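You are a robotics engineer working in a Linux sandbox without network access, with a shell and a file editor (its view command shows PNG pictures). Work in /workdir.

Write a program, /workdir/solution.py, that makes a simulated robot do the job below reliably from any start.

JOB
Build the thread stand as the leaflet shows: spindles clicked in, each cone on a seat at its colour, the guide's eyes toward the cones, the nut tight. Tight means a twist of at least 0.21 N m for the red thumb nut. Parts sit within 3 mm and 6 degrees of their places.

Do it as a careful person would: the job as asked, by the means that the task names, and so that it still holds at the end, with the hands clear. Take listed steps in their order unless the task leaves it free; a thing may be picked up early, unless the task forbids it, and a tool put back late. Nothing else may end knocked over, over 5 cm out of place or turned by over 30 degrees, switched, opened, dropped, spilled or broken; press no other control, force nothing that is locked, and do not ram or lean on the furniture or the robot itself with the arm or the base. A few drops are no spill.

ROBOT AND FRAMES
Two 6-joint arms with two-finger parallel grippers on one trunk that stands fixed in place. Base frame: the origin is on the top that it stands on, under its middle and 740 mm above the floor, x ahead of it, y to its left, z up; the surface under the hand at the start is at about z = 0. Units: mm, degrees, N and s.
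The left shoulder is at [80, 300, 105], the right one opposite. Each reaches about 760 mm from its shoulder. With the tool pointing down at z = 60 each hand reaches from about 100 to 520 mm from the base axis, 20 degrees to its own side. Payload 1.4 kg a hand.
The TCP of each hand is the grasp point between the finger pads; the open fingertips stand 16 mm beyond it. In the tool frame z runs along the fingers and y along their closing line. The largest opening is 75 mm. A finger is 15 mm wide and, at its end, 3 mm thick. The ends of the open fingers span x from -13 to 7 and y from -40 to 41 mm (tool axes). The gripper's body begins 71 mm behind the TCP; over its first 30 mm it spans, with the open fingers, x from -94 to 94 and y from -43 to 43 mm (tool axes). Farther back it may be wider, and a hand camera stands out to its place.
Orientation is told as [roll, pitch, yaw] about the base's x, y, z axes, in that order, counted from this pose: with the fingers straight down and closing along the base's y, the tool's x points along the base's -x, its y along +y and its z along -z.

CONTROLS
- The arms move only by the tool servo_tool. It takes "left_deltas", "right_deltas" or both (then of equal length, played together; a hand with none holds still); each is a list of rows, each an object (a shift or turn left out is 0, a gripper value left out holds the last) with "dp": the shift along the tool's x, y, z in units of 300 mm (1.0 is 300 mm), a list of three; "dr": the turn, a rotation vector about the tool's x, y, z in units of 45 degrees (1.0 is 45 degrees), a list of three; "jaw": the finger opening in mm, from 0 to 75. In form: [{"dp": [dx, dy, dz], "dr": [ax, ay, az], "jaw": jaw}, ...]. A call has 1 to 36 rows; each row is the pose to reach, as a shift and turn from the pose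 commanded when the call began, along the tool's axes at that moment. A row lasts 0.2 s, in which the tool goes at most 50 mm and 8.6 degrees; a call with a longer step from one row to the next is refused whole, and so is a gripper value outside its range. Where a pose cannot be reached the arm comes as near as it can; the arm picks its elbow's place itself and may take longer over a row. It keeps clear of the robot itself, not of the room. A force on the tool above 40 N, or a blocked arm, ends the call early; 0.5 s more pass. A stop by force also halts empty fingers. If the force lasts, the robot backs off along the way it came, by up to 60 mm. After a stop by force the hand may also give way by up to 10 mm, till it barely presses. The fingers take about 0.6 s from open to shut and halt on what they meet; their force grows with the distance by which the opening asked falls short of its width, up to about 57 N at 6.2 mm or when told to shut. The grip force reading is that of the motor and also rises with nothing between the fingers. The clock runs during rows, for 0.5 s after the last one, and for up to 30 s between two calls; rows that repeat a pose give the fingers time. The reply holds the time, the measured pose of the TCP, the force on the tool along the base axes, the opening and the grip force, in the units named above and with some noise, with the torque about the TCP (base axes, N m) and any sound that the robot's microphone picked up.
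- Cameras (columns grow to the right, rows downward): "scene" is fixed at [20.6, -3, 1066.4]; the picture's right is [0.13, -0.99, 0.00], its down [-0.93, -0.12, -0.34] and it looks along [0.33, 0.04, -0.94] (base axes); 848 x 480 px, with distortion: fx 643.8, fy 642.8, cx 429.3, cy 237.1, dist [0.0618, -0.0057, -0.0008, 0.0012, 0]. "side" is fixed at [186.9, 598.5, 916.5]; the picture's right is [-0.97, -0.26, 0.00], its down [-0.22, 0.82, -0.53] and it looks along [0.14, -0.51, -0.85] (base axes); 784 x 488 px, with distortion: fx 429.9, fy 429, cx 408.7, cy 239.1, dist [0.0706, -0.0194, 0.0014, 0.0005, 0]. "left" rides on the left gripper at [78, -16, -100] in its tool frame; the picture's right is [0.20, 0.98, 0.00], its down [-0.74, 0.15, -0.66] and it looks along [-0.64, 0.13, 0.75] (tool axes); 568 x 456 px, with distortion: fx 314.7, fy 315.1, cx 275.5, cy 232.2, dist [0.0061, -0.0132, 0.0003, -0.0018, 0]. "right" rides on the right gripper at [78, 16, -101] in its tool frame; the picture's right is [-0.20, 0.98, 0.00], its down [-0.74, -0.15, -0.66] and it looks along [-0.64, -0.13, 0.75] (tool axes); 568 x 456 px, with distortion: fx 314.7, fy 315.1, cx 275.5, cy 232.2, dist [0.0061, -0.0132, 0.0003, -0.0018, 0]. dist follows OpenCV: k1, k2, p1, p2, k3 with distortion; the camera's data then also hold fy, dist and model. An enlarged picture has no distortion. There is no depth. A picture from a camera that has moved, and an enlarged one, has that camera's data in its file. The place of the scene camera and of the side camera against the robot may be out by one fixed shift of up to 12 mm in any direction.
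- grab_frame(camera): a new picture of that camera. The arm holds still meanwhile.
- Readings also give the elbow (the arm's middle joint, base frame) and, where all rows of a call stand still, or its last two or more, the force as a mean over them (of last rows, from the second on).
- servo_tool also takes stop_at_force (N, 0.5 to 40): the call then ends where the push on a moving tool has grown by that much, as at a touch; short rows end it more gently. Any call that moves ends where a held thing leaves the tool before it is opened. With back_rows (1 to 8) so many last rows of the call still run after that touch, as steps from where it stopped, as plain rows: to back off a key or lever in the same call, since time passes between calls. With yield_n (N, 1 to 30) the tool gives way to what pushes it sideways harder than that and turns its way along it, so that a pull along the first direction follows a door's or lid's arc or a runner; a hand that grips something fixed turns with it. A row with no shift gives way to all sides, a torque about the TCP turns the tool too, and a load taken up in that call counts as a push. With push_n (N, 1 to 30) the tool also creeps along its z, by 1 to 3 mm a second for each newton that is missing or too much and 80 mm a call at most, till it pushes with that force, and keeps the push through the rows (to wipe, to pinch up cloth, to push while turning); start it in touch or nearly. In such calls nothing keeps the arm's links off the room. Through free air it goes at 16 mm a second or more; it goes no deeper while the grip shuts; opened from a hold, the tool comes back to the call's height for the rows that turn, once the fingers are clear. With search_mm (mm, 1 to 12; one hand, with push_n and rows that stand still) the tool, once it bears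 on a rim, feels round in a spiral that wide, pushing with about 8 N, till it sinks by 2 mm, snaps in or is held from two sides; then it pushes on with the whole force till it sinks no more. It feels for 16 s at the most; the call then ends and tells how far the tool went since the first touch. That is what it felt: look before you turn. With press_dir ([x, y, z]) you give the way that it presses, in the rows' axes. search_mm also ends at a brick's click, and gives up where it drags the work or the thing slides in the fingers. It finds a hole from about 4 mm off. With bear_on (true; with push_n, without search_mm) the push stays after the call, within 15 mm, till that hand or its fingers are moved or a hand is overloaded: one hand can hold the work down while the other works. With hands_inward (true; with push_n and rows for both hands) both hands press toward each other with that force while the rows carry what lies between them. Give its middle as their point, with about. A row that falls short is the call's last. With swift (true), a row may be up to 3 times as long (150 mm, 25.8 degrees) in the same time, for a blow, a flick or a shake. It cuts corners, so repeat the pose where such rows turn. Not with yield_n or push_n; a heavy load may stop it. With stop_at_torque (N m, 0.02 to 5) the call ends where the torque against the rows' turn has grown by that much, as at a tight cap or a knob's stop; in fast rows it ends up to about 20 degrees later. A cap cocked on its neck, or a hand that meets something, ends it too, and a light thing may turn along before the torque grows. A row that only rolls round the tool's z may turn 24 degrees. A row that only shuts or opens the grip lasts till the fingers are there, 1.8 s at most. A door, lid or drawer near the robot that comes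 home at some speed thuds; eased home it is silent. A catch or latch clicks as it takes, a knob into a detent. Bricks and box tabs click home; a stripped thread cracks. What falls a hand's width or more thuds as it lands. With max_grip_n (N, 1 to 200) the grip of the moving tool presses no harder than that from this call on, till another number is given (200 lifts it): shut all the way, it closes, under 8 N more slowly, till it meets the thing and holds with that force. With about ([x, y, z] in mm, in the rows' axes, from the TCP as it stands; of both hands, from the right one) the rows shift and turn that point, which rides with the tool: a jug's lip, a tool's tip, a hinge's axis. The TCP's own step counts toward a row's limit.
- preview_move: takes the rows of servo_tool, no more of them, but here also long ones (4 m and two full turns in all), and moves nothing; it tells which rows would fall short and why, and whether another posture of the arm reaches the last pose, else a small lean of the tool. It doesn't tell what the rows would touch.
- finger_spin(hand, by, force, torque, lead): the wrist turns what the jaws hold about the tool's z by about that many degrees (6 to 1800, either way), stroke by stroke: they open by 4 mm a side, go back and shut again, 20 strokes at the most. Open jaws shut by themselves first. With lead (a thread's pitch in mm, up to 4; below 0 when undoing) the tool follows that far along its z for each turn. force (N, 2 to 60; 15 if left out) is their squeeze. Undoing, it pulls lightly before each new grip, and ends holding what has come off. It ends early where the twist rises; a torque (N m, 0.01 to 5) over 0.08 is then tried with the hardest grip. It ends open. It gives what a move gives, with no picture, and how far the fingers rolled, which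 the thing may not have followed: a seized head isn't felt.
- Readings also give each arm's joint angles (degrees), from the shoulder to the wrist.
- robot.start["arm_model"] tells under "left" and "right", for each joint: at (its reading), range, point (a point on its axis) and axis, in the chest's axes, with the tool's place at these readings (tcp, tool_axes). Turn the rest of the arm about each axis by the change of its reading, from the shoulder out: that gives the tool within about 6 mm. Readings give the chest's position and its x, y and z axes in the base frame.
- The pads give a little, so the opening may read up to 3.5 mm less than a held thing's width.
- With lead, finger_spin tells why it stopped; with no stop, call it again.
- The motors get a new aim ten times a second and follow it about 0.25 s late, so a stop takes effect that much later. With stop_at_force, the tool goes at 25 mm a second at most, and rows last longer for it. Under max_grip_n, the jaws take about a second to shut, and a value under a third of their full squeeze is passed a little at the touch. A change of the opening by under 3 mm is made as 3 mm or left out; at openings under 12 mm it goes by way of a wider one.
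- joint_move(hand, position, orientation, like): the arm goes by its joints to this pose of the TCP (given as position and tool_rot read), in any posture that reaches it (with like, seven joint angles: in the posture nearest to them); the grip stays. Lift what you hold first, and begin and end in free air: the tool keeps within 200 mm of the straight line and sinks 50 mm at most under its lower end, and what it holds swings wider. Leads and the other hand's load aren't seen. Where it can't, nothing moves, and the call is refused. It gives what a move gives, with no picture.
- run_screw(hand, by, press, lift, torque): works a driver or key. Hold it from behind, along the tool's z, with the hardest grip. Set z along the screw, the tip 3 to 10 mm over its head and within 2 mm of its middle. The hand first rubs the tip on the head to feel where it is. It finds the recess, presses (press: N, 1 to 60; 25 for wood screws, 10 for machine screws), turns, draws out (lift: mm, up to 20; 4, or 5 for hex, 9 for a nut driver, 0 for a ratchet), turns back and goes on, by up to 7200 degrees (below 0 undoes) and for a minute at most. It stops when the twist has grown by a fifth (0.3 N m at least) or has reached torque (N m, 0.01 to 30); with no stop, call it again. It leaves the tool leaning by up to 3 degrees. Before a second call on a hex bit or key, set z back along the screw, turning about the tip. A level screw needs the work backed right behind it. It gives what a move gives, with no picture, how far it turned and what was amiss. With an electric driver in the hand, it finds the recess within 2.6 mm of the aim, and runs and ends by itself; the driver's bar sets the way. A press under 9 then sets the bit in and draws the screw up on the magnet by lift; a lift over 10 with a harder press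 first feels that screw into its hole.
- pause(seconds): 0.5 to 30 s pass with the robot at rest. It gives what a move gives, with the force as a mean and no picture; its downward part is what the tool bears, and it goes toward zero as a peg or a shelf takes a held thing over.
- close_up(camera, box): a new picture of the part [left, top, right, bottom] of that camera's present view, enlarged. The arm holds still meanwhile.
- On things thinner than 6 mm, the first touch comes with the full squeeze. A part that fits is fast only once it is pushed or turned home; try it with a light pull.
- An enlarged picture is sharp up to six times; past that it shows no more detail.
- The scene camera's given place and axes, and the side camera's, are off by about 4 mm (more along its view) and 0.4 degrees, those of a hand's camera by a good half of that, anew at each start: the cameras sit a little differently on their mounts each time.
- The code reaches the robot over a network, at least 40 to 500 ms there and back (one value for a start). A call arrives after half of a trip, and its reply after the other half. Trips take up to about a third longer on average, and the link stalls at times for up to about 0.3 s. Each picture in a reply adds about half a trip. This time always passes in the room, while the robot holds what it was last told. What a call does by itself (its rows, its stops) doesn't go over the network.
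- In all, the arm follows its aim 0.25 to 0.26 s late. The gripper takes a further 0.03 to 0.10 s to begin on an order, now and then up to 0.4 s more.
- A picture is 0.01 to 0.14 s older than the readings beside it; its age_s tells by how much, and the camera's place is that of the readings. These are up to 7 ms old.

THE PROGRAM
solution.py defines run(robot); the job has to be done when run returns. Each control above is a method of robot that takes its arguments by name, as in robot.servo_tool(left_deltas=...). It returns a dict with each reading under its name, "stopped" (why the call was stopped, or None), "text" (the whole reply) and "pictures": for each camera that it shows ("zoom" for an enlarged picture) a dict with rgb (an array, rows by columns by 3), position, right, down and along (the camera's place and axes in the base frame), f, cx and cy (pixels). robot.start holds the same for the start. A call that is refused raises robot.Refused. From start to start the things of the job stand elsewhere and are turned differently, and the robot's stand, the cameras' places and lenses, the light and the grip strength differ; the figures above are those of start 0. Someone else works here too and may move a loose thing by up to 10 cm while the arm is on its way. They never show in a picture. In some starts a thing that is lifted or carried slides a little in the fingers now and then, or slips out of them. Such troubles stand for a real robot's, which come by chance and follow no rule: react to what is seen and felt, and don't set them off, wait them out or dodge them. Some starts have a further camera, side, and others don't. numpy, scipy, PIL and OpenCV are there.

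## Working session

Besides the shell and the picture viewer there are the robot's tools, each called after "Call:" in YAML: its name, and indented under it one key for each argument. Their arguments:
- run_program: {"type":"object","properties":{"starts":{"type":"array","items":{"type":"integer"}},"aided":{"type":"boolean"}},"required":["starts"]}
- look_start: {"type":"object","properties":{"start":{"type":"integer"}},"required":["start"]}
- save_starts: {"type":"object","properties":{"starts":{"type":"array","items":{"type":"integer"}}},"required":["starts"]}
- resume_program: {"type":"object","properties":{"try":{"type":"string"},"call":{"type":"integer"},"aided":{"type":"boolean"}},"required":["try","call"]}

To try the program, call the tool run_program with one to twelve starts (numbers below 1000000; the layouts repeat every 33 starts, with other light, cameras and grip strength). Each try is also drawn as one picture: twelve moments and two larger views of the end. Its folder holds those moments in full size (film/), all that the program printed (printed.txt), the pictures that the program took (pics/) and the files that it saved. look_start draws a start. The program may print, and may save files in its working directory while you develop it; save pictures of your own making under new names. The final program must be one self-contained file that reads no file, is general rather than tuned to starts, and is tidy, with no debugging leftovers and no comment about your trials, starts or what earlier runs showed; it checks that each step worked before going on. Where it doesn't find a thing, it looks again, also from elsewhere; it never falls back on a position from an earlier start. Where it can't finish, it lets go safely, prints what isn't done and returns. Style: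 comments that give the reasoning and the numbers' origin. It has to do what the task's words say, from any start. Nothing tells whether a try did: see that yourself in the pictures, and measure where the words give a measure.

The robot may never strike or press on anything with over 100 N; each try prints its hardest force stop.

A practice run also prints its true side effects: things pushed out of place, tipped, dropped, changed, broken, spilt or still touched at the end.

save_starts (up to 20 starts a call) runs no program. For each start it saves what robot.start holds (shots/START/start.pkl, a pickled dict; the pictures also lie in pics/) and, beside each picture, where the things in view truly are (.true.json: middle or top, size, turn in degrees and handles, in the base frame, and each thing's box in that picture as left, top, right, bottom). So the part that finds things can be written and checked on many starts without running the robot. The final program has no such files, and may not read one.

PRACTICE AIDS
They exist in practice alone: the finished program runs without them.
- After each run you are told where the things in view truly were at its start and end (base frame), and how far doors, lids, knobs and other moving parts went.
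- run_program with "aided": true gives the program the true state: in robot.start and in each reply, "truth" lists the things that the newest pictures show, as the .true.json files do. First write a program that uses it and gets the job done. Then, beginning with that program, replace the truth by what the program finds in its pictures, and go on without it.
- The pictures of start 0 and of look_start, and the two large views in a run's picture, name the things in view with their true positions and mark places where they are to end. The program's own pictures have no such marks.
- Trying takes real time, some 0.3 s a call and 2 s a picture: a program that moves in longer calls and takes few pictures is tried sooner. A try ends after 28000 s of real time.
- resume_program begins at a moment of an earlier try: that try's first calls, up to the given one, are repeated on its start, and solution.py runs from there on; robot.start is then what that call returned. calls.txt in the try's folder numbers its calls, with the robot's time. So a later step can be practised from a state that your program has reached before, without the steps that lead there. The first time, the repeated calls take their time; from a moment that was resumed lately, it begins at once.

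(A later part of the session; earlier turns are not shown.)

```bash
cd /workdir; cat src/45_armclass.py
```

```text
def eased(distance):
    """Shares of a way that is so many full rows long, with a soft start and end."""
    n = int(np.ceil(1.5 * distance)) + 1
    t = np.arange(1, n + 1) / n
    return t * t * (3 - 2 * t)


class Arm:
    """One arm: its readings (q), its command (aim), and the model that tells where it truly is."""

    def __init__(self, cell, name):
        self.cell, self.name = cell, name
        self.side = 1 if name == "right" else -1
        self.foot = shift(*cell.reply["arm_model"][name]["point"][0][:2], 0)
        self.errors = ERRORS[:, 0].copy()
        self.q = self.aim = solve_joints(self.foot, self.read_pose())
        self.mount = inv(self.read_pose()) @ camera_pose(cell.reply["pictures"][name])
        self.way = np.zeros(6)  # on which side of its play each joint lies, -1 to 1
        self.held = self.in_hand = self.hold = None  # the part, its pose in the tool's frame, the opening

    def reading(self, what):
        return np.array(self.cell.reply[f"{self.name}_{what}"])

    def gape(self):
        return float(self.reading("gripper_width"))

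    def read_pose(self):
        turned = Rotation.from_euler("xyz", self.reading("tool_rot"), degrees=True)
        return pose(turned.as_rotvec(), self.reading("position")) @ TOOL_DOWN

    def update(self):
        # The pose is the finer reading, but with the elbow near straight it leaves the joints in
        # doubt. So both count, each by its scatter: 0.05 degrees and 0.1 mm.
        q = (self.reading("joint angles")[[0, 1, 3, 4, 5, 6]] - (0, 0, 0, 0, 90, 0)) * DEG
        q[[0, 4, 5]] *= self.side
        frames, weights = links(self.foot, q), np.repeat([1, 0.05 * DEG / 0.1], 3)
        J = jacobian(frames, frames[-1][:3, 3]) * weights[:, None]
        q += np.linalg.solve(J.T @ J + np.eye(6), J.T @ (twist_between(frames[-1], self.read_pose()) * weights))
        self.way = np.clip(self.way + (q - self.q) / (0.15 * DEG), -1, 1)
        self.q = q
        if self.held:
            self.held.T = self.tcp() @ self.in_hand

    # The model.
    def true_foot(self, errors):
        return self.foot @ pose((*errors[9:11] * DEG, 0), errors[6:9])

    def bias(self, q, way, errors):
        return (errors[:6] + errors[17:23] * gravity(links(self.foot, q)) + errors[23:] * way) * DEG

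    def frames(self, q, way=0, errors=None):
        errors = self.errors if errors is None else errors
        return links(self.true_foot(errors), q + self.bias(q, way, errors))

    def true_angles(self, q):
        """The angles that the joints' stops feel. The real foot does not move: the joints make
        up most of what the model has as its shift."""
        foot = shift(-0.6 * self.errors[6:9]) @ self.foot
        return solve_joints(foot, links(self.foot, q)[-1]) + self.errors[:6] * DEG

    def slack(self, q):
        """Degrees to the nearest limit, be it of the readings or a stop 2 degrees beyond it."""
        return np.minimum(joint_room(q), joint_room(self.true_angles(q)) + 2)

    def lens_mount(self, errors=None):
        errors = self.errors if errors is None else errors
        return shift(errors[11:14]) @ self.mount @ pose(errors[14:17] * DEG)

    def tcp(self):
        return self.frames(self.q, self.way)[-1]

    def joints_for(self, T, way=0):
        """The readings at which the TCP is truly at T."""
        q = solve_joints(self.true_foot(self.errors), T)
        return q - self.bias(q - self.errors[:6] * DEG, way, self.errors)

    def body(self, q=None, opening=None):
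        """The hand and the links as things, at present or for many postures."""
        frames = self.frames(self.q, self.way) if q is None else self.frames(q)
        opening = self.gape() if opening is None else opening
        return [Thing("hand", hand_shape(2 * round(opening / 2)), frames[-1]),
                Thing("camera", CAMERA_CASE, frames[-1] @ self.lens_mount()),
                Thing("bracket", BRACKET, frames[-1]),
                *(Thing("link", LINKS[j], frames[j]) for j in (3, 2)),
                *(Thing("link", LINKS[j], shift(-self.errors[6:9]) @ frames[j]) for j in (1, 0)),
                Thing("foot", KEEP_OUT[0], self.foot)]

    def own_room(self, postures, opening):
        """For each posture, how far the hand and its load keep from the arm's own body and from the
        parked other arm, both truly and by the readings, which the robot goes by. The hand's shape
        is 4 mm on the safe side, which only the other arm needs."""
        parts = [(hand_shape(2 * round(opening / 2)), KEYED[0]), (CAMERA_CASE, self.mount)]
        parts += [(self.held.shape, self.in_hand)] if self.held else []
        other, gaps = self.cell.other(self), []
        for tools in (self.frames(postures)[-1], links(self.foot, postures)[-1]):
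            near = (np.linalg.norm(tools[:, :2, 3] - other.foot[:2, 3], axis=1) < 400).any()
            for arm, q, grace in [(self, postures, 4)] + [(other, other.parked(), 0)] * int(near):
                for link, shape in zip([arm.foot, *links(arm.foot, q)], KEEP_OUT):
                    gaps.append(grace + clearance([Thing("part", part, inv(link) @ tools @ T) for part, T in parts],
                                                  [Thing("link", shape, KEYED[0])]))
        return np.min(gaps, 0)

    def parked(self):
        """High up and turned to its own side, where it is out of the way and of the pictures."""
        heading = -self.side * 50 * DEG
        place = self.foot[:3, 3] + (290 * np.cos(heading), 290 * np.sin(heading), 330)
        return self.joints_for(shift(place) @ tool_turn(heading, 40 * DEG))

    # Motion.
    def send(self, aims, jaw=None, **options):
        """Commands these postures, one to a row. A call's rows count from its first pose, so
        20 rows of 8 degrees keep their turn under half a circle."""
        path = np.vstack([self.aim, aims])
        poses = links(self.foot, path)[-1]
        steps = np.linalg.norm(twist_between(poses[:-1], poses[1:]).reshape(-1, 2, 3), axis=2)
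        parts = (steps / (8.3 * DEG, 48)).max(1).astype(int) + 1
        aims = [aim for a, b, n in zip(path, path[1:], parts) for aim in np.linspace(a, b, n + 1)[1:]]
        for first in range(0, len(aims), 20):
            batch = np.array(aims[first:first + 20])
            rows = [{"dp": (T[:3, 3] / 300).tolist(),
                     "dr": (Rotation.from_matrix(T[:3, :3]).as_rotvec() / (45 * DEG)).tolist(),
                     **({} if jaw is None else {"jaw": float(jaw)})}
                    for T in inv(links(self.foot, self.aim)[-1]) @ links(self.foot, batch)[-1]]
            reply = self.cell.call("servo_tool", **{self.name + "_deltas": rows}, **options)
            self.aim = batch[-1]
            stopped = reply["stopped"] or "out of reach" * ("out of reach" in reply["text"])
            if stopped:
                self.take_up_command()
            # A part that has only swung round between the pads still keeps them apart.
            if self.held and jaw is None and self.gape() < self.hold - 4:
                part, self.held = self.held, None
                raise Lost(part, "has slipped out of the fingers")
            if stopped:
                raise Stopped(f"the {self.name} arm stopped: {stopped}")

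    def take_up_command(self):
        """Rows count from the command, which a stop leaves unknown. joint_move sets it anew."""
        T = links(self.foot, self.q)[-1]
        self.aim = self.q
        turned = Rotation.from_matrix((T @ TOOL_DOWN)[:3, :3]).as_euler("xyz", degrees=True)
        self.cell.call("joint_move", hand=self.name, position=T[:3, 3].tolist(),
                       orientation=turned.tolist())

    def lead(self, lead, step):
        """How far the command must lead for a step. A joint that goes on keeps its lag; one that
        turns back gets a little less than its usual friction, as falling short is easier to mend."""
        onward = np.maximum(lead * np.sign(step), 0.75 * FRICTION)
        return np.sign(step) * np.where(np.abs(step) > 0.7 * DEG, FRICTION, np.minimum(onward, 2.5 * FRICTION))

    def follow(self, postures, jaw=None, wait=0, **options):
        """Goes through the postures, after some rows' wait for the fingers. Each joint's command
        leads by what its friction takes."""
        lead, resting, aims = self.aim - self.q, self.q, [self.aim] * wait
        for q in postures:
            moving = np.abs(q - resting) > 0.05 * DEG
            lead = np.where(moving, self.lead(lead, q - resting), lead)
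            resting = np.where(moving, q, resting)
            aims.append(np.clip(resting + lead, LOW, HIGH))
        self.send(aims + aims[-1:], jaw, **options)

    def line_to(self, T, pace=25.0):
        """Postures along the straight line to T, up to pace mm apart."""
        start = self.tcp()
        twist = twist_between(start, T)
        rows = max(np.linalg.norm(twist[3:]) / pace, np.linalg.norm(twist[:3]) / (6 * DEG))
        poses = np.array([nudged(start, twist * share) for share in eased(rows)])
        plain = self.joints_for(poses)
        if self.slack(plain).min() < 0.5:
            raise Trouble(f"the {self.name} arm cannot reach along that line")
        steps = np.diff(np.vstack([self.joints_for(start), plain]), axis=0)
        ways = itertools.accumulate(steps, lambda way, step: np.clip(way + step / (0.08 * DEG), -1, 1),
                                    initial=self.way)
        return self.joints_for(poses, np.array(list(ways))[1:])

    def glide(self, T, pace=25.0, jaw=None):
        self.follow(self.line_to(T, pace), jaw)

    def settle(self, T, within=0.5, point=(0, 0, 0)):
        """Brings a point on the hand (tool frame) to within so many mm of its place at T, seen
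        from above. The big joints stick and slip by some mm, so the wrist does the last part."""
        for step in range(9):
            here = apply(self.tcp(), point)
            miss = apply(T, point) - here
            if np.linalg.norm(miss) > 3 or (abs(miss[2]) > 1.5 and step < 2):
                self.glide(T)
            elif np.linalg.norm(miss[:2]) > within:
                change = np.zeros(6)
                change[3:5] = np.linalg.solve(jacobian(self.frames(self.q), here)[3:5, 3:5], miss[:2])
                self.follow([self.q + change])
            else:
                break

    def bear(self, T, point, force, torque=(0, 0, 0)):
        """The command at which the hand, held at T, presses on a point with this force (N) and
        torque (N m). Simply aiming deeper would push sideways as well."""
        q = self.joints_for(T)
        J = jacobian(self.frames(q), point)
        return q + (np.dot(torque, J[:3]) + np.dot(force, J[3:]) / 1000) / STIFFNESS

    def ramp(self, aims, step=1.0):
        """Moves the command through these postures, by some degrees a row, and rests."""
        rows = [self.aim]
        for aim in aims:
            rows += list(np.linspace(rows[-1], aim, int(np.abs(aim - rows[-1]).max() / (step * DEG)) + 2)[1:])
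        self.send(rows[1:] + rows[-1:] * 2)

    def jaws(self, opening, rows=4, **options):
        self.send([self.aim] * rows, opening, **options)
```

```bash
cd /workdir; cat src/70_handling.py
```

```text
# ----------------------------------------------------------------------------------------------
# Handling. The hand comes and goes along its own axis, which keeps the part in its camera's view,
# and it lifts and lowers straight up and down.
# ----------------------------------------------------------------------------------------------
def free_length(arm, T, way, longest):
    """How far, up to longest mm, the tool can go from T along a direction."""
    lengths = np.arange(0, longest + 1, 5)
    poses = np.array([shift(way * length) @ T for length in lengths])
    blocked = np.flatnonzero(arm.slack(arm.joints_for(poses)) < 2)
    return lengths[max(blocked[0] - 1, 0)] if len(blocked) else lengths[-1]


def clear_of(part, T):
    """How far back along its axis the tool must be for even shut fingers to clear the part."""
    backs = np.arange(10, 130, 5)
    hands = Thing("hand", hand_shape(0), np.array([T @ shift(0, 0, -back) for back in backs]))
    return backs[np.argmax(clearance([hands], [part]) > 8)]


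def loose_in_hand(part, tool):
    """Between flat pads a part can slide and swing, but hardly leave their plane."""
    lever = np.eye(6)
    lever[3:, :3] = np.cross(np.eye(3), part.T[:3, 3] - tool[:3, 3]).T
    return lever @ spread(tool, (0.7, 2, 1), (2, 0.8, 2)) @ lever.T


def landmark(cell, target, *without):
    """A target as a fit may move it, and the other things. The mast has play in its socket. The
    base lies flat, and the spindles that have clicked in are one with it."""
    if target.shape is MAST:
        return target.at(target.T, spread(target.T, (1, 1, 1.5), (2, 2, 1))), cell.standing(target, *without)
    fast = [thing for thing in cell.standing(*without) if thing.shape is SPINDLE and thing.site]
    shape = Assembly([(BASE, KEYED[0]), *((SPINDLE, thing.site.pose) for thing in fast)])
    return (Thing(target.name, shape, target.T, spread(target.T, (0.3, 0.3, 0.5), (2.5, 2.5, 1.5))),
            cell.standing(target, *fast, *without))


def seek_in_hand(views, arm, part, reach, others):
    """The part may have slid between the pads, by up to so many mm and degrees."""
    step = min(200 / part.size(), 2)
    ticks = np.arange(-(reach // step), reach // step + 1) * step
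    sweep(views, part, inv(arm.in_hand) @ turn(1, ticks * DEG) @ arm.in_hand, reach, 1 + (reach > 15), others,
          arm.tcp()[:3, [0, 2]].T)


def take_bearings(cell, view, point, reach):
    """Sets a hand's camera right by the things round a point. At the end of its reach an arm may
    be 12 mm off its model, and one thin part does not tell in which way. Returns on how many
    edge samples that rests."""
    near = [thing for thing in cell.standing() if thing.shape in RESTS and np.linalg.norm(thing.middle() - point) < 230]
    supposed, others = view.camera.T, cell.standing(*near)
    group = Thing("group", Assembly([(thing.shape, thing.T) for thing in near]), np.eye(4))
    sweep([view], group, KEYED, reach, 1, others, across_sight(view, point))
    view.camera.T, near = inv(group.T) @ supposed, [thing.at(thing.T) for thing in near]
    for span in (4, 2.5, 2.5):
        view.camera.cov = spread(view.camera.T, [reach / 20] * 3, [reach / 2] * 3)
        fit([view], near, span, others, {view.camera: supposed})
    view.camera.cov, evidence = None, sum(thing.seen for thing in near if thing.support > 0.6)
    if evidence < 40 and reach < 14:
        view.camera.T = supposed
        return take_bearings(cell, view, point, 14)
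    return evidence


def sight_standing(cell, arm, part, drift, reach):
    """Measures a standing part. Returns the drift: the shift from true poses to those that the
    arm's model has here."""
    view = cell.view(arm, apply(drift, part.middle()), min(0.8 * part.size(), 200) + 2 * reach + 20)
    supposed, others = view.camera.T, cell.standing(part)
    view.camera.T = inv(drift) @ supposed
    evidence = take_bearings(cell, view, part.middle(), reach)
    seen = part.at(part.T, spread(np.eye(4), (0.3, 0.3, 1), (1, 1, 0.5)))
    fit([view], [seen], 2.5, others)
    # What is nearly hidden is taken on trust; the fingers will tell.
    showing = len(view.outline(seen, others)[0]) > 25
    if showing and (seen.support < 0.7 or part.shape is BAR):
        moved = part.at(part.T, spread(np.eye(4), (0.4, 0.4, 3), (5, 5, 1.5)))
        home_in([view], moved, 12, others)
        fit([view], [moved], 2.5, others, {moved: part.T})
        seen = max(seen, moved, key=lambda thing: thing.seen)
    note("inspect", [view], [seen], twist_between(part.T, seen.T), twist_between(seen.T, supposed @ inv(view.camera.T) @ seen.T), evidence)
    if seen.support < SURE[part.shape] if showing else evidence < 40:
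        raise Lost(part, "is not where it was")
    part.T = seen.T
    return supposed @ inv(view.camera.T)


def sight_offered(cell, arm, part, reach):
    """Measures a part in the other hand."""
    view = cell.view(arm, part.middle(), min(0.8 * part.size(), 200) + 2 * reach + 20)
    seen, others, giver = part.at(part.T), cell.standing(), cell.other(arm)
    seek_in_hand([view], giver, seen, reach, others)
    sweep([view], seen, KEYED, 4, 1, others, across_sight(view, part.middle()))
    seen.cov = loose_in_hand(seen, giver.tcp()) + spread(seen.T, [0.3] * 3, [2] * 3)
    fit([view], [seen], 2.5, others)
    note("offered", [view], [seen], twist_between(part.T, seen.T))
    # Where little of it shows, that little has to match well.
    if seen.support >= (MATCH if seen.seen > 25 else 0.8) and seen.seen >= 10:
        part.T, giver.in_hand = seen.T, inv(giver.tcp()) @ seen.T
    elif reach < 25:
        sight_offered(cell, arm, part, 25)
    else:
        raise Lost(part, "is not where it was")


def take_hold(cell, arm, part, grip):
    """Comes up to the part, looking as it comes, and shuts the fingers on it."""
    G, drift = grip.roll @ grip.pose, np.eye(4)
    T = part.T @ G
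    near = clear_of(part, T)
    far = free_length(arm, T, -T[:3, 2], near + 40)
    cell.travel(arm, arm.joints_for(T @ shift(0, 0, -far)), grip.width + GAPE)
    for reach in (14, 5) if far > near + 10 else (14,):
        if reach == 5:
            arm.glide(T @ shift(0, 0, -near))
        if part in cell.standing():
            drift = sight_standing(cell, arm, part, drift, reach)
        else:
            sight_offered(cell, arm, part, reach)
        T = drift @ part.T @ G
    arm.glide(T, 12)
    arm.settle(T, 1.0)
    note("at grip", twist_between(T, arm.tcp()))
    arm.jaws(0, 6, max_grip_n=KINDS[part.shape].force)
    note("shut", arm.gape(), arm.reading("gripper_force"), twist_between(T, arm.tcp()))
    # The pads give, so the opening may read 3.5 mm under the part's width.
    if not grip.width - 5 < arm.gape() < grip.width + 3:
        arm.jaws(grip.width + GAPE)
        arm.glide(T @ shift(0, 0, -far))
        raise Lost(part, "was missed by the fingers")
    # Shutting squares the part between the pads, so only a miss within their plane remains.
    miss = twist_between(np.eye(4), inv(arm.tcp()) @ T) * (0, 1, 0, 1, 0, 1)
    arm.held, arm.in_hand, arm.hold = part, nudged(np.eye(4), miss) @ inv(grip.pose), arm.gape()
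    part.T = arm.tcp() @ arm.in_hand


def lift(cell, arm, least):
    """Straight up by so many mm, or more till the held part is free of what it stood in."""
    heights = np.arange(least, 130, 5)
    poses = np.array([shift(UP * height) @ arm.held.T for height in heights])
    height = heights[np.argmax(clearance([arm.held.at(poses)], cell.standing()) > 8)]
    arm.glide(shift(UP * free_length(arm, arm.tcp(), UP, height)) @ arm.tcp(), 12)
    note("lifted", arm.gape(), arm.reading("contact_force"))


def draw_back(arm, part, least=0):
    T = arm.tcp()
    arm.glide(T @ shift(0, 0, -free_length(arm, T, -T[:3, 2], max(clear_of(part, T) + 15, least))), 15)


def let_go(arm, back=0):
    """Takes the strain out of the arm, so that it does not spring, then opens and draws back."""
    part = arm.held
    arm.ramp([arm.q])
    arm.jaws(arm.gape() + GAPE)
    arm.held = None
    draw_back(arm, part, back)


def hand_over(cell, part, move):
    """The other arm brings the part to the meeting, and this move's arm takes it there."""
    giver = cell.other(move.arm)
    cell.travel(giver, giver.joints_for(move.meeting @ inv(giver.in_hand)))
    take_hold(cell, move.arm, part, move.grip)
    let_go(giver, 80)
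    cell.park(giver)


def take_up(cell, part, moves):
    """Follows a plan till the part is in its last grip. Returns the arm that has it."""
    cell.park(cell.other(moves[0].arm))
    if moves[0].arm.held is not part:
        part.haunts = [part.T]
        take_hold(cell, moves[0].arm, part, moves[0].grip)
        lift(cell, moves[0].arm, 50)
    for move in moves[1:]:
        hand_over(cell, part, move)
    return moves[-1].arm


def watch(cell, arm, goal, depth):
    """Brings the other arm's camera to see the held part enter its goal, from the side of this
    arm's camera. It leaves this arm room to go down and to draw back."""
    watcher, point, down = cell.other(arm), goal[:3, 3] + UP * depth, goal @ inv(arm.in_hand)
    ahead = arm.joints_for(np.array([down @ shift(0, 0, -back) for back in (0, 35, 70)]))
    sight = (arm.tcp() @ arm.lens_mount())[:3, 3] - point
    postures = cell.outlooks(watcher, point, (200, 520), (12, 50))
    across = (watcher.frames(postures)[-1] @ watcher.lens_mount())[:, :3, 3] - point
    alike = np.abs(unit(across[:, :2]) @ unit(sight[:2]))
    costs = 4 * alike ** 2 + np.linalg.norm(across, axis=1) / 100
    points = point + np.array(list(itertools.product((-12, 12), (-12, 12), (2, 25))))
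    blockers = [*cell.standing(), *arm.body()]
    with cell.avoiding([part for q in ahead[joint_room(ahead) > 0] for part in arm.body(q, 60)[:6]]):
        return [watcher] if cell.go_and_look(watcher, postures, points, blockers, costs, 1.0) else []


def sight_work(cell, eyes, target, point, width, search):
    """Measures the held part and its target in the same pictures. Their distance from each other
    is then exact, whatever the arms' models miss. Returns the target as the first eye has it."""
    arm, (seen, others) = eyes[0], landmark(cell, target)
    part, tool = arm.held.at(arm.held.T), arm.tcp()
    views = [cell.view(eye, point, width) for eye in eyes]
    seek_in_hand(views, arm, part, search, [seen, *others])
    part.cov = loose_in_hand(part, tool)
    for view in views[1:]:
        # The two arms' models differ by a mm or two, so the second camera is set by what both see.
        view.camera.cov = spread(view.camera.T, [0.15] * 3, [1.5] * 3)
    priors = {t: t.T for t in (part, seen, *(view.camera for view in views))}
    align(views, [part, seen], point, max(5, search / 2), others)
    fit(views, [part, seen], 1.8, others, priors)
    note("work", views, [part, seen], twist_between(tool @ arm.in_hand, part.T), twist_between(target.T, seen.T))
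    if min(part.support, seen.support) < 0.6 and search < 25:
        return sight_work(cell, eyes, target, point, 260, 25)
    if seen.support < MATCH:
        raise Lost(cell.things[0], "is not where it was")
    if part.support < MATCH:
        raise Trouble(f"the {part.name} does not show clearly in the fingers")
    arm.held.T, arm.in_hand = part.T, inv(tool) @ part.T
    return seen
```

```bash
cd /workdir; cat src/80_fitting.py
```

```text
# ----------------------------------------------------------------------------------------------
# Fitting. A site is a part's final pose in its target's frame, and how deep it goes in.
# ----------------------------------------------------------------------------------------------
Site = collections.namedtuple("Site", "target pose depth")


def tool_for(arm, goal, height):
    """The tool's pose that has the held part so high over its goal."""
    return shift(UP * height) @ goal @ inv(arm.in_hand)


def offset(arm, goal):
    return arm.held.T[:3, 3] - goal[:3, 3]


def push(arm, goal, force, height=None):
    """Presses on the held part's foot with a force (N) while it stands upright over its goal."""
    height = offset(arm, goal)[2] if height is None else height
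    arm.ramp([arm.bear(tool_for(arm, goal, height), goal[:3, 3] + UP * height, force)])


def line_up(cell, eyes, site, rim, widths, within):
    """Brings the part to hang 4 mm over a rim, looking once for each width of picture. Returns its
    goal as the carrying arm has it."""
    arm = eyes[0]
    for look, width in enumerate(widths):
        mouth = apply(site.target.T @ site.pose, UP * rim)
        seen = sight_work(cell, eyes, site.target, (mouth + arm.held.middle()) / 2 if look == 0 else mouth + 12 * UP,
                          width, 10 if look == 0 else 3)
        goal = seen.T @ site.pose
        T = tool_for(arm, goal, rim + 4)
        if look == 0:
            arm.glide(T, 10)
        arm.settle(T, within, arm.in_hand[:3, 3])
        note("lined up", twist_between(T @ arm.in_hand, arm.held.T))
    return goal


def enter(arm, goal, rim, deep, wiggle, pushes):
    """Lowers the part some mm past a rim, and tells whether it went in. If it lands on the rim, it
    is pushed lightly, turning some degrees to and fro, and more and more toward the middle."""
    arm.glide(tool_for(arm, goal, rim - deep), 3)
    for step in range(pushes + 1):
        off = offset(arm, goal)
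        note("enter", off - UP * rim, arm.reading("contact_force"))
        # The wrist is so soft that a part skids far once it slides.
        if off[2] < rim - deep / 2 or step == pushes or np.linalg.norm(off[:2]) > 9:
            return off[2] < rim - deep / 2
        push(arm, goal @ turn(2, wiggle * DEG * (-1) ** step),
             -(2.5 + 0.5 * step) * (UP + 0.1 * step * unit(off * (1, 1, 0))), off[2] - 1)


def thread_in(cell, eyes, site, rim, deep, wiggle=0.0, widths=(150, 90), within=0.5):
    """Takes the part past a rim; where it misses, it is lifted and lined up anew. Returns its goal."""
    for pushes in (3, 3, 6, 8):
        goal = line_up(cell, eyes, site, rim, widths, within)
        if enter(eyes[0], goal, rim, deep, wiggle, pushes):
            return goal
        eyes[0].glide(shift(11 * UP) @ eyes[0].tcp(), 6)
    raise Trouble(f"the {eyes[0].held.name} does not go in")


def lower(arm, goal):
    """Slides the part down to its goal, 20 mm at a time, and presses it there lightly."""
    while offset(arm, goal)[2] > 4:
        before = offset(arm, goal)[2]
        arm.glide(tool_for(arm, goal, max(before - 20, 0)), 7)
        note("lower", offset(arm, goal), arm.reading("contact_force"))
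        if offset(arm, goal)[2] > before - 2:
            break
    push(arm, goal, -4 * UP)
    note("down", twist_between(goal, arm.held.T), arm.reading("contact_force"))


def click_home(arm, goal):
    """Pushes harder step by step till the click is heard; push fits take up to 25 N. A hand that
    has sunk 9 mm too deep is sliding down the spindle."""
    clicks = arm.cell.clicks
    with contextlib.suppress(Stopped):
        for force in range(10, 38, 4):
            if arm.cell.clicks == clicks and offset(arm, goal)[2] > -9:
                push(arm, goal, -force * UP, 1)
                note("press", force, twist_between(goal, arm.held.T), arm.reading("contact_force"))
    push(arm, goal, -2 * UP, 0)


def measure(cell, arm, part, site):
    """By how many mm a part that has been let go sits too high, as this arm's camera sees it."""
    target, others = landmark(cell, site.target, part)
    goal = target.T @ site.pose
    view = cell.view(arm, apply(goal, UP * min(part.shape.high[2] / 2, 40)), 260 if site.target.shape is BASE else 110)
    seen = part.at(goal)
    align([view], [target], goal[:3, 3], 5, [*others, seen])
    fit([view], [target], 2, [*others, seen])
    goal = target.T @ site.pose
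    seen.T = shift(UP * (site.depth / 2 - 1)) @ goal
    turns = turn(2, np.arange(-10, 11) * DEG) if part.shape is BAR else KEYED
    sweep([view], seen, turns, site.depth / 2 + 1, 0.5, [*others, target], [UP])
    # What it sits in or on lets it stray sideways by a mm or two only.
    seen.cov, upright = spread(seen.T, (1.5, 1.5, 3 if part.shape in (MAST, BAR) else 0.01), (1, 1, 3)), seen.T
    sweep([view], seen, KEYED, 3, 0.5, [*others, target])
    fit([view], [seen], 2, [*others, target], {seen: upright})
    note("measure", [view], [seen, target], twist_between(goal, seen.T))
    if seen.support < MATCH:
        raise Lost(cell.things[0] if target.support < MATCH and target.seen else part, "is not in its place")
    return seen.T[2, 3] - goal[2, 3]


def rise_for(part, site):
    """How high over its site the part comes in."""
    return site.depth + (8 if part.shape is NUT else 15)


def install(cell, arm, site):
    """Puts the held part into its site, lets go of it and checks that it sits there."""
    part, clicks = arm.held, cell.clicks
    spun = site._replace(pose=site.pose @ best_spin(cell, arm, site.target.T @ site.pose, rise_for(part, site)))
    goal = site.target.T @ spun.pose
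    part.haunts.append(goal)
    cell.travel(arm, arm.joints_for(tool_for(arm, goal, rise_for(part, site))))
    # Cones and seats have 3 mm to spare over a spindle's point. The rest need a second camera,
    # and so does a hand so tilted that its own camera misses the base.
    close = part.shape not in (SEAT, CONE)
    blind = lean_of(arm.tcp() @ TOOL_DOWN) > 42 * DEG
    eyes = [arm] + (watch(cell, arm, goal, site.depth) if close or blind else [])
    if part.shape is NUT:
        # The nut slides 9 mm down the stud before the thread takes it.
        goal = thread_in(cell, eyes, spun, site.depth, 9, 10)
        for angle in (10, -10):
            push(arm, goal @ turn(2, angle * DEG), -4 * UP, 6)
    elif close:
        goal = thread_in(cell, eyes, spun, site.depth, 5, 1.5)
        if part.shape is BAR:
            # Past the stud comes the square tenon, and meanwhile the mast may have tipped in its play.
            arm.glide(tool_for(arm, goal, 19), 5)
            goal = thread_in(cell, eyes, spun, 12, 6, 2, (110, 90))
        (click_home if part.shape is SPINDLE else lower)(arm, goal)
    else:
        lower(arm, thread_in(cell, eyes, spun, site.depth, 10, 0, (260,), 1))
    let_go(arm)
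    part.T = site.target.T @ site.pose
    if part.shape is not NUT:
        too_high = measure(cell, arm, part, site)
        part.T = shift(too_high * UP) @ part.T
        if too_high > 3:
            raise Trouble(f"the {part.name} sits {too_high:.0f} mm too high")
    if part.shape is SPINDLE and cell.clicks == clicks:
        raise Trouble("the spindle has not clicked in")
    part.site = site
    cell.park(cell.other(arm))


def set_down(cell, arm, goal):
    """Stands the held part on the table."""
    part = arm.held
    goal = goal @ best_spin(cell, arm, goal, 25)
    cell.travel(arm, arm.joints_for(tool_for(arm, goal, 25)))
    lower(arm, goal)
    let_go(arm)
    part.T = level(*part.T[:2, 3], 0, yaw_of(part.T))
```

```bash
cd /workdir; cat src/30_vision.py
```

```text
# ----------------------------------------------------------------------------------------------
# Vision: shapes are laid over the pictures and moved till their edges meet the pictures' edges.
# ----------------------------------------------------------------------------------------------
MATCH = 0.42  # the least share of an outline on edges; chance gives up to a third, a sharp picture 0.9
# A thin rod fits on any pair of straight edges, while bar and mast have edges of little contrast.
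SURE = {SPINDLE: 0.6, CONE: 0.5, SEAT: 0.5, NUT: 0.5, MAST: MATCH, BAR: MATCH}


def camera_pose(picture):
    axes = np.stack([picture["right"], picture["down"], picture["along"]], 1)
    return pose(Rotation.from_matrix(axes).as_rotvec(), picture["position"])


class Lens:
    def __init__(self, picture):
        self.focal = np.array([picture["f"], picture.get("fy", picture["f"])])
        # cx and cy count from the picture's corner, array indices from the first pixel's middle.
        self.centre = np.array([picture["cx"], picture["cy"]]) - 0.5
        self.dist = picture.get("dist", np.zeros(5))
        self.size = np.array(picture["rgb"].shape[1::-1])

    def project(self, local):
        depth = np.maximum(local[..., 2], 1e-3)
        x, y = np.clip(local[..., 0] / depth, -3, 3), np.clip(local[..., 1] / depth, -3, 3)
        k1, k2, p1, p2 = self.dist[:4]
        r2 = np.minimum(x * x + y * y, 2.5)
        gain = 1 + k1 * r2 + k2 * r2 * r2
        return np.stack([x * gain + 2 * p1 * x * y + p2 * (r2 + 2 * x * x),
                         y * gain + p1 * (r2 + 2 * y * y) + 2 * p2 * x * y], -1) * self.focal + self.centre

    def holds(self, pixels, border=3):
        return ((pixels > border) & (pixels < self.size - 1 - border)).all(-1)


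class View:
    """A picture, its camera (a Thing without shape), and the things that may block the sight."""

    def __init__(self, picture, camera, blockers=()):
        self.lens, self.camera, self.blockers = Lens(picture), camera, list(blockers)
        self.image = cv2.GaussianBlur(picture["rgb"].astype(np.float32), (0, 0), 0.7)
        self.maps, self.ignored = {}, np.zeros(self.image.shape[:2], np.uint8)

    def project(self, points):
        T = self.camera.T
        return self.lens.project((points - T[:3, 3]) @ T[:3, :3])

    def scale(self, point):
        """Pixels to the mm at this point."""
        T = self.camera.T
        return self.lens.focal[0] / max((point - T[:3, 3]) @ T[:3, 2], 30)

    def sample(self, pixels, image=None):
        pixels = pixels.astype(np.float32)
        return cv2.remap(self.image if image is None else image, pixels[..., 0], pixels[..., 1],
                         cv2.INTER_LINEAR, borderMode=cv2.BORDER_REPLICATE)

    def sees(self, points, others=()):
        pixels = self.project(points)
        seen = self.lens.holds(pixels) & (apply(inv(self.camera.T), points)[:, 2] > 0)
        seen[seen] = self.ignored[tuple(pixels[seen].astype(int).T[::-1])] == 0
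        seen[seen] = ~hidden(points[seen], self.camera.T[:3, 3], [*self.blockers, *others])
        return seen

    def ignore(self, things, ignored=1):
        """Leaves out the pixels that show these things, and three more all round."""
        for thing in things:
            for solid in thing.shape.solids:
                hull = cv2.convexHull(self.project(apply(thing.T, solid.corners)).astype(np.int32))
                cv2.fillConvexPoly(self.ignored, hull, ignored)
                cv2.polylines(self.ignored, [hull], True, ignored, 7)

    def outline(self, thing, others=(), whole=False):
        """The thing's visible edge samples: points, pixels, outward normals and inner colours."""
        rows = thing.shape.edges(apply(inv(thing.T), self.camera.T[:3, 3]))
        if not whole:
            rows = rows[self.sees(apply(thing.T, rows[:, :3]), [o for o in others if o is not thing])]
        points = apply(thing.T, rows[:, :3])
        pixels = self.project(points)
        along, outward = (self.project(apply(thing.T, rows[:, :3] + 0.2 * rows[:, k:k + 3])) - pixels
                          for k in (3, 6))
        normals = unit(along)[:, ::-1] * (-1, 1)
        breadth = (normals * outward).sum(1) / (0.2 * self.scale(thing.middle()))
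        # A face that is seen edge-on does not show its colour.
        keep = whole | (np.abs(breadth) > 0.18) | ~rows[:, 9:].any(1)
        return points[keep], pixels[keep], (normals * np.sign(breadth + 1e-9)[:, None])[keep], rows[keep, 9:]

    def find_edges(self, pixels, normals, colours, reach):
        """For each sample, how many pixels outward its edge lies; NaN where there is none."""
        steps = np.arange(-reach - 1, reach + 1.01, 0.5)
        rays = pixels[:, None] + normals[:, None] * steps[:, None]
        sideways = (normals[:, ::-1] * (-1, 1))[:, None]
        profile = sum(self.sample(rays + sideways * k) for k in (-1.5, 0, 1.5)) / 3
        fall = profile[:, :-2] - profile[:, 2:]
        strength = np.where(colours.any(1)[:, None], np.einsum("nsc,nc->ns", fall, colours),
                            np.linalg.norm(fall, axis=2) / 3 ** 0.5)
        before, here, after = strength[:, :-2], strength[:, 1:-1], strength[:, 2:]
        steps = steps[2:-2]
        # 2.5 grey levels to the pixel stand clear of the cameras' grain.
        merit = ((here >= after) & (here > before) & (here > 2.5)) * np.sqrt(np.abs(here))
        merit = merit * np.exp(-(steps / reach) ** 2)
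        pick = np.arange(len(pixels)), merit.argmax(1)
        bend = np.minimum(before[pick] - 2 * here[pick] + after[pick], -1e-6)
        offset = steps[pick[1]] + 0.25 * (before[pick] - after[pick]) / bend
        return np.where(merit[pick] > 0, offset, np.nan)

    def edge_maps(self, slack):
        """For eight directions: is there such an edge within slack pixels (0 to 1)?"""
        if slack not in self.maps:
            smooth = cv2.GaussianBlur(self.image, (0, 0), 1.0)
            gx, gy = (cv2.Sobel(smooth, cv2.CV_32F, i, 1 - i) / 8 for i in (1, 0))
            total = np.sqrt((gx * gx + gy * gy).mean(2)) + 1e-6
            disc = cv2.getStructuringElement(cv2.MORPH_ELLIPSE, (2 * slack + 1,) * 2)
            maps = []
            for a in np.arange(8) * np.pi / 8:
                across = np.sqrt(((gx * float(np.cos(a)) + gy * float(np.sin(a))) ** 2).mean(2))
                found = (across / total) ** 8 * across ** 2 / (across ** 2 + 2.5 ** 2)
                maps.append(cv2.GaussianBlur(cv2.dilate(found, disc), (0, 0), 0.5 + slack / 2))
            self.maps[slack] = np.array(maps, np.float16)
        return self.maps[slack]


def hidden(points, eye, things):
    """Which points lie behind one of the things, with 1.5 mm to spare round their outlines."""
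    result = np.zeros(len(points), bool)
    rays = unit(eye - points)
    for thing in things:
        offset = thing.middle() - eye
        near = np.flatnonzero(~result & (offset @ offset - (rays @ offset) ** 2 < (thing.size() / 2 + 3) ** 2))
        if len(near):
            # The rays start a little off the points, so that a thing does not hide what stands on it.
            back = inv(thing.T)
            result[near] = (thing.shape.hides(apply(back, points[near] + 6 * rays[near]), apply(back, eye), 1.5)
                            | (thing.shape.gap(apply(back, points[near] + 2 * rays[near])) < -0.5))
    return result


def sweep(views, thing, turns, reach, step, others=(), axes=np.eye(3)[:2]):
    """Moves a thing to the best of many poses: each of the turns (poses in the thing's frame),
    shifted by up to reach along the axes. Returns the share of its outline that found edges."""
    ticks = np.arange(-(reach // step), reach // step + 1) * step
    shifts = np.array(list(itertools.product(ticks, repeat=len(axes)))) @ np.asarray(axes)
    best = (-1.0, thing.T)
    for T in [thing.T @ change for change in turns]:
        total, count = np.zeros(len(shifts)), 0
        for view in views:
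            points, _, normals, _ = view.outline(thing.at(T), [o for o in others if o is not thing])
            keep = slice(None, None, len(points) // 120 + 1)
            points, normals = points[keep], normals[keep]
            if len(points) < 10:
                continue
            maps = view.edge_maps(int(np.ceil(0.5 * step * view.scale(points.mean(0)))))
            bins = np.round(np.arctan2(normals[:, 1], normals[:, 0]) / np.pi * 8).astype(int) % 8
            pixels = view.project(points + shifts[:, None])
            u, v = np.moveaxis(np.clip(pixels + 0.5, 0, view.lens.size - 1).astype(int), -1, 0)
            total += np.where(view.lens.holds(pixels), maps[bins, v, u], 0.25).sum(1, float)
            count += len(points)
        # Where the edges leave a choice, as along a bar, the smaller shift wins.
        scores = total / max(count, 1) - 0.02 * (shifts ** 2).sum(1) / reach ** 2
        if scores.max() > best[0]:
            best = (scores.max(), shift(shifts[scores.argmax()]) @ T)
    thing.T = best[1]
    return best[0]


def home_in(views, thing, reach, others):
    """Sweeps a thing that lies on the table by up to reach mm, and a long one through as much
    of a turn at its ends. The bar's long edges fit anywhere along it, so that way is tried farther."""
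    angles = np.arange(-3, 4) * 0.5 * reach / thing.size() if thing.size() > 90 else [0]
    sweep(views, thing, inv(thing.T) @ [nudged(thing.T, np.r_[UP * angle, 0, 0, 0]) for angle in angles],
          reach, max(reach / 6, 1), others)
    if thing.shape is BAR:
        sweep(views, thing, KEYED, 8 * reach, 2, others, [unit(thing.T[:3, 0] * (1, 1, 0))])


def across_sight(view, point):
    """Two directions square to the line of sight."""
    ray = unit(point - view.camera.T[:3, 3])
    first = unit(np.cross(view.camera.T[:3, 1], ray))
    return np.array([first, np.cross(ray, first)])


def align(views, things, point, reach, others):
    """Finds each thing in each picture by itself, then shifts things and cameras to agree."""
    free = [t for t in (*things, *(view.camera for view in views)) if t.cov is not None]
    H, g = block_diag(*(inv(t.cov[3:, 3:]) for t in free)), np.zeros(3 * len(free))
    for view, thing in itertools.product(views, things):
        trial, across = thing.at(thing.T), across_sight(view, point)
        rest = [t for t in (*things, *others) if t is not thing]
        if len(view.outline(thing, rest)[0]) > 25 and sweep([view], trial, KEYED, reach, 0.7, rest, across) > 0.4:
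            J = np.hstack([across * ((t is thing) - (t is view.camera)) for t in free])
            H += J.T @ J / 0.5 ** 2
            g += J.T @ across @ (trial.T - thing.T)[:3, 3] / 0.5 ** 2
    for t, step in zip(free, np.linalg.solve(H, g).reshape(-1, 3)):
        t.T = shift(step) @ t.T


def fit(views, things, reach=2.5, others=(), priors=None):
    """Moves the things and cameras that have a covariance till the edges agree.

    reach is how far off (mm) they may be at first. priors gives the poses that the covariances
    refer to, where these differ from the present ones. Each thing gets its support (the share of
    its visible samples that lie on an edge) and seen (their number); all get a posterior."""
    free = [t for t in dict.fromkeys([*things, *(v.camera for v in views)]) if t.cov is not None]
    slot = {t: slice(6 * i, 6 * i + 6) for i, t in enumerate(free)}
    prior = {t: (priors or {}).get(t, t.T) for t in free}
    size = 6 * len(free) + len(views)
    bloom = np.zeros(len(views))  # a camera's blur widens bright things by a part of a pixel
    for share in (1, 0.7, 0.45, 0.3, 0.15, 0):
        matches = []
        for k, view in enumerate(views):
            for thing in things:
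                points, pixels, normals, colours = view.outline(thing, [*things, *others])
                if len(points):
                    scale = view.scale(points.mean(0))
                    span = max(share * reach * scale, 1.5 + 0.15 * scale)
                    offsets = view.find_edges(pixels, normals, colours, span)
                    matches.append((k, thing, apply(inv(thing.T), points), normals,
                                    (pixels * normals).sum(1) + offsets, colours.sum(1), span, scale))
        for _ in range(3):
            H, g = np.zeros((size, size)), np.zeros(size)
            H[6 * len(free):, 6 * len(free):] = np.eye(len(views)) / 0.3 ** 2
            g[6 * len(free):] = bloom / 0.3 ** 2
            for t in free:
                H[slot[t], slot[t]] = inv(t.cov)
                g[slot[t]] = inv(t.cov) @ twist_between(prior[t], t.T)
            tally = {thing: np.zeros(2) for thing in things}
            for k, thing, local, normals, goal, polarity, span, scale in matches:
                view, points = views[k], apply(thing.T, local)
                miss = (view.project(points) * normals).sum(1) + bloom[k] * polarity - goal
                miss, found = np.nan_to_num(miss), np.isfinite(miss)
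                tally[thing] += (found & (np.abs(miss) < 0.8 + 0.15 * scale)).sum(), len(miss)
                eye, axes = view.camera.T[:3, 3], view.camera.T[:3, :3]
                seen = (points - eye) @ axes
                pull = np.c_[normals, -(normals * seen[:, :2]).sum(1) / seen[:, 2]] @ axes.T
                pull *= view.lens.focal[0] / seen[:, 2:]
                J = np.zeros((len(points), size))
                J[:, 6 * len(free) + k] = polarity
                for t, sign in ((thing, 1), (view.camera, -1)):
                    if t in slot:
                        J[:, slot[t]] = sign * np.c_[np.cross(points - t.T[:3, 3], pull), pull]
                # Neighbouring samples err alike, so each counts for less than its 0.2 px scatter.
                weight = found / (1 + (miss / (0.3 * span)) ** 2) ** 2 / (0.6 + 0.15 * scale) ** 2
                H += J.T @ (J * weight[:, None])
                g += J.T @ (miss * weight)
            step = -np.linalg.solve(H, g)
            for t in free:
                t.T = nudged(t.T, step[slot[t]])
            bloom += step[6 * len(free):]
    for thing in things:
        thing.seen = int(tally[thing][0])
        thing.support = tally[thing][0] / max(tally[thing][1], 1)
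    for t in free:
        t.posterior = inv(H)[slot[t], slot[t]]
```

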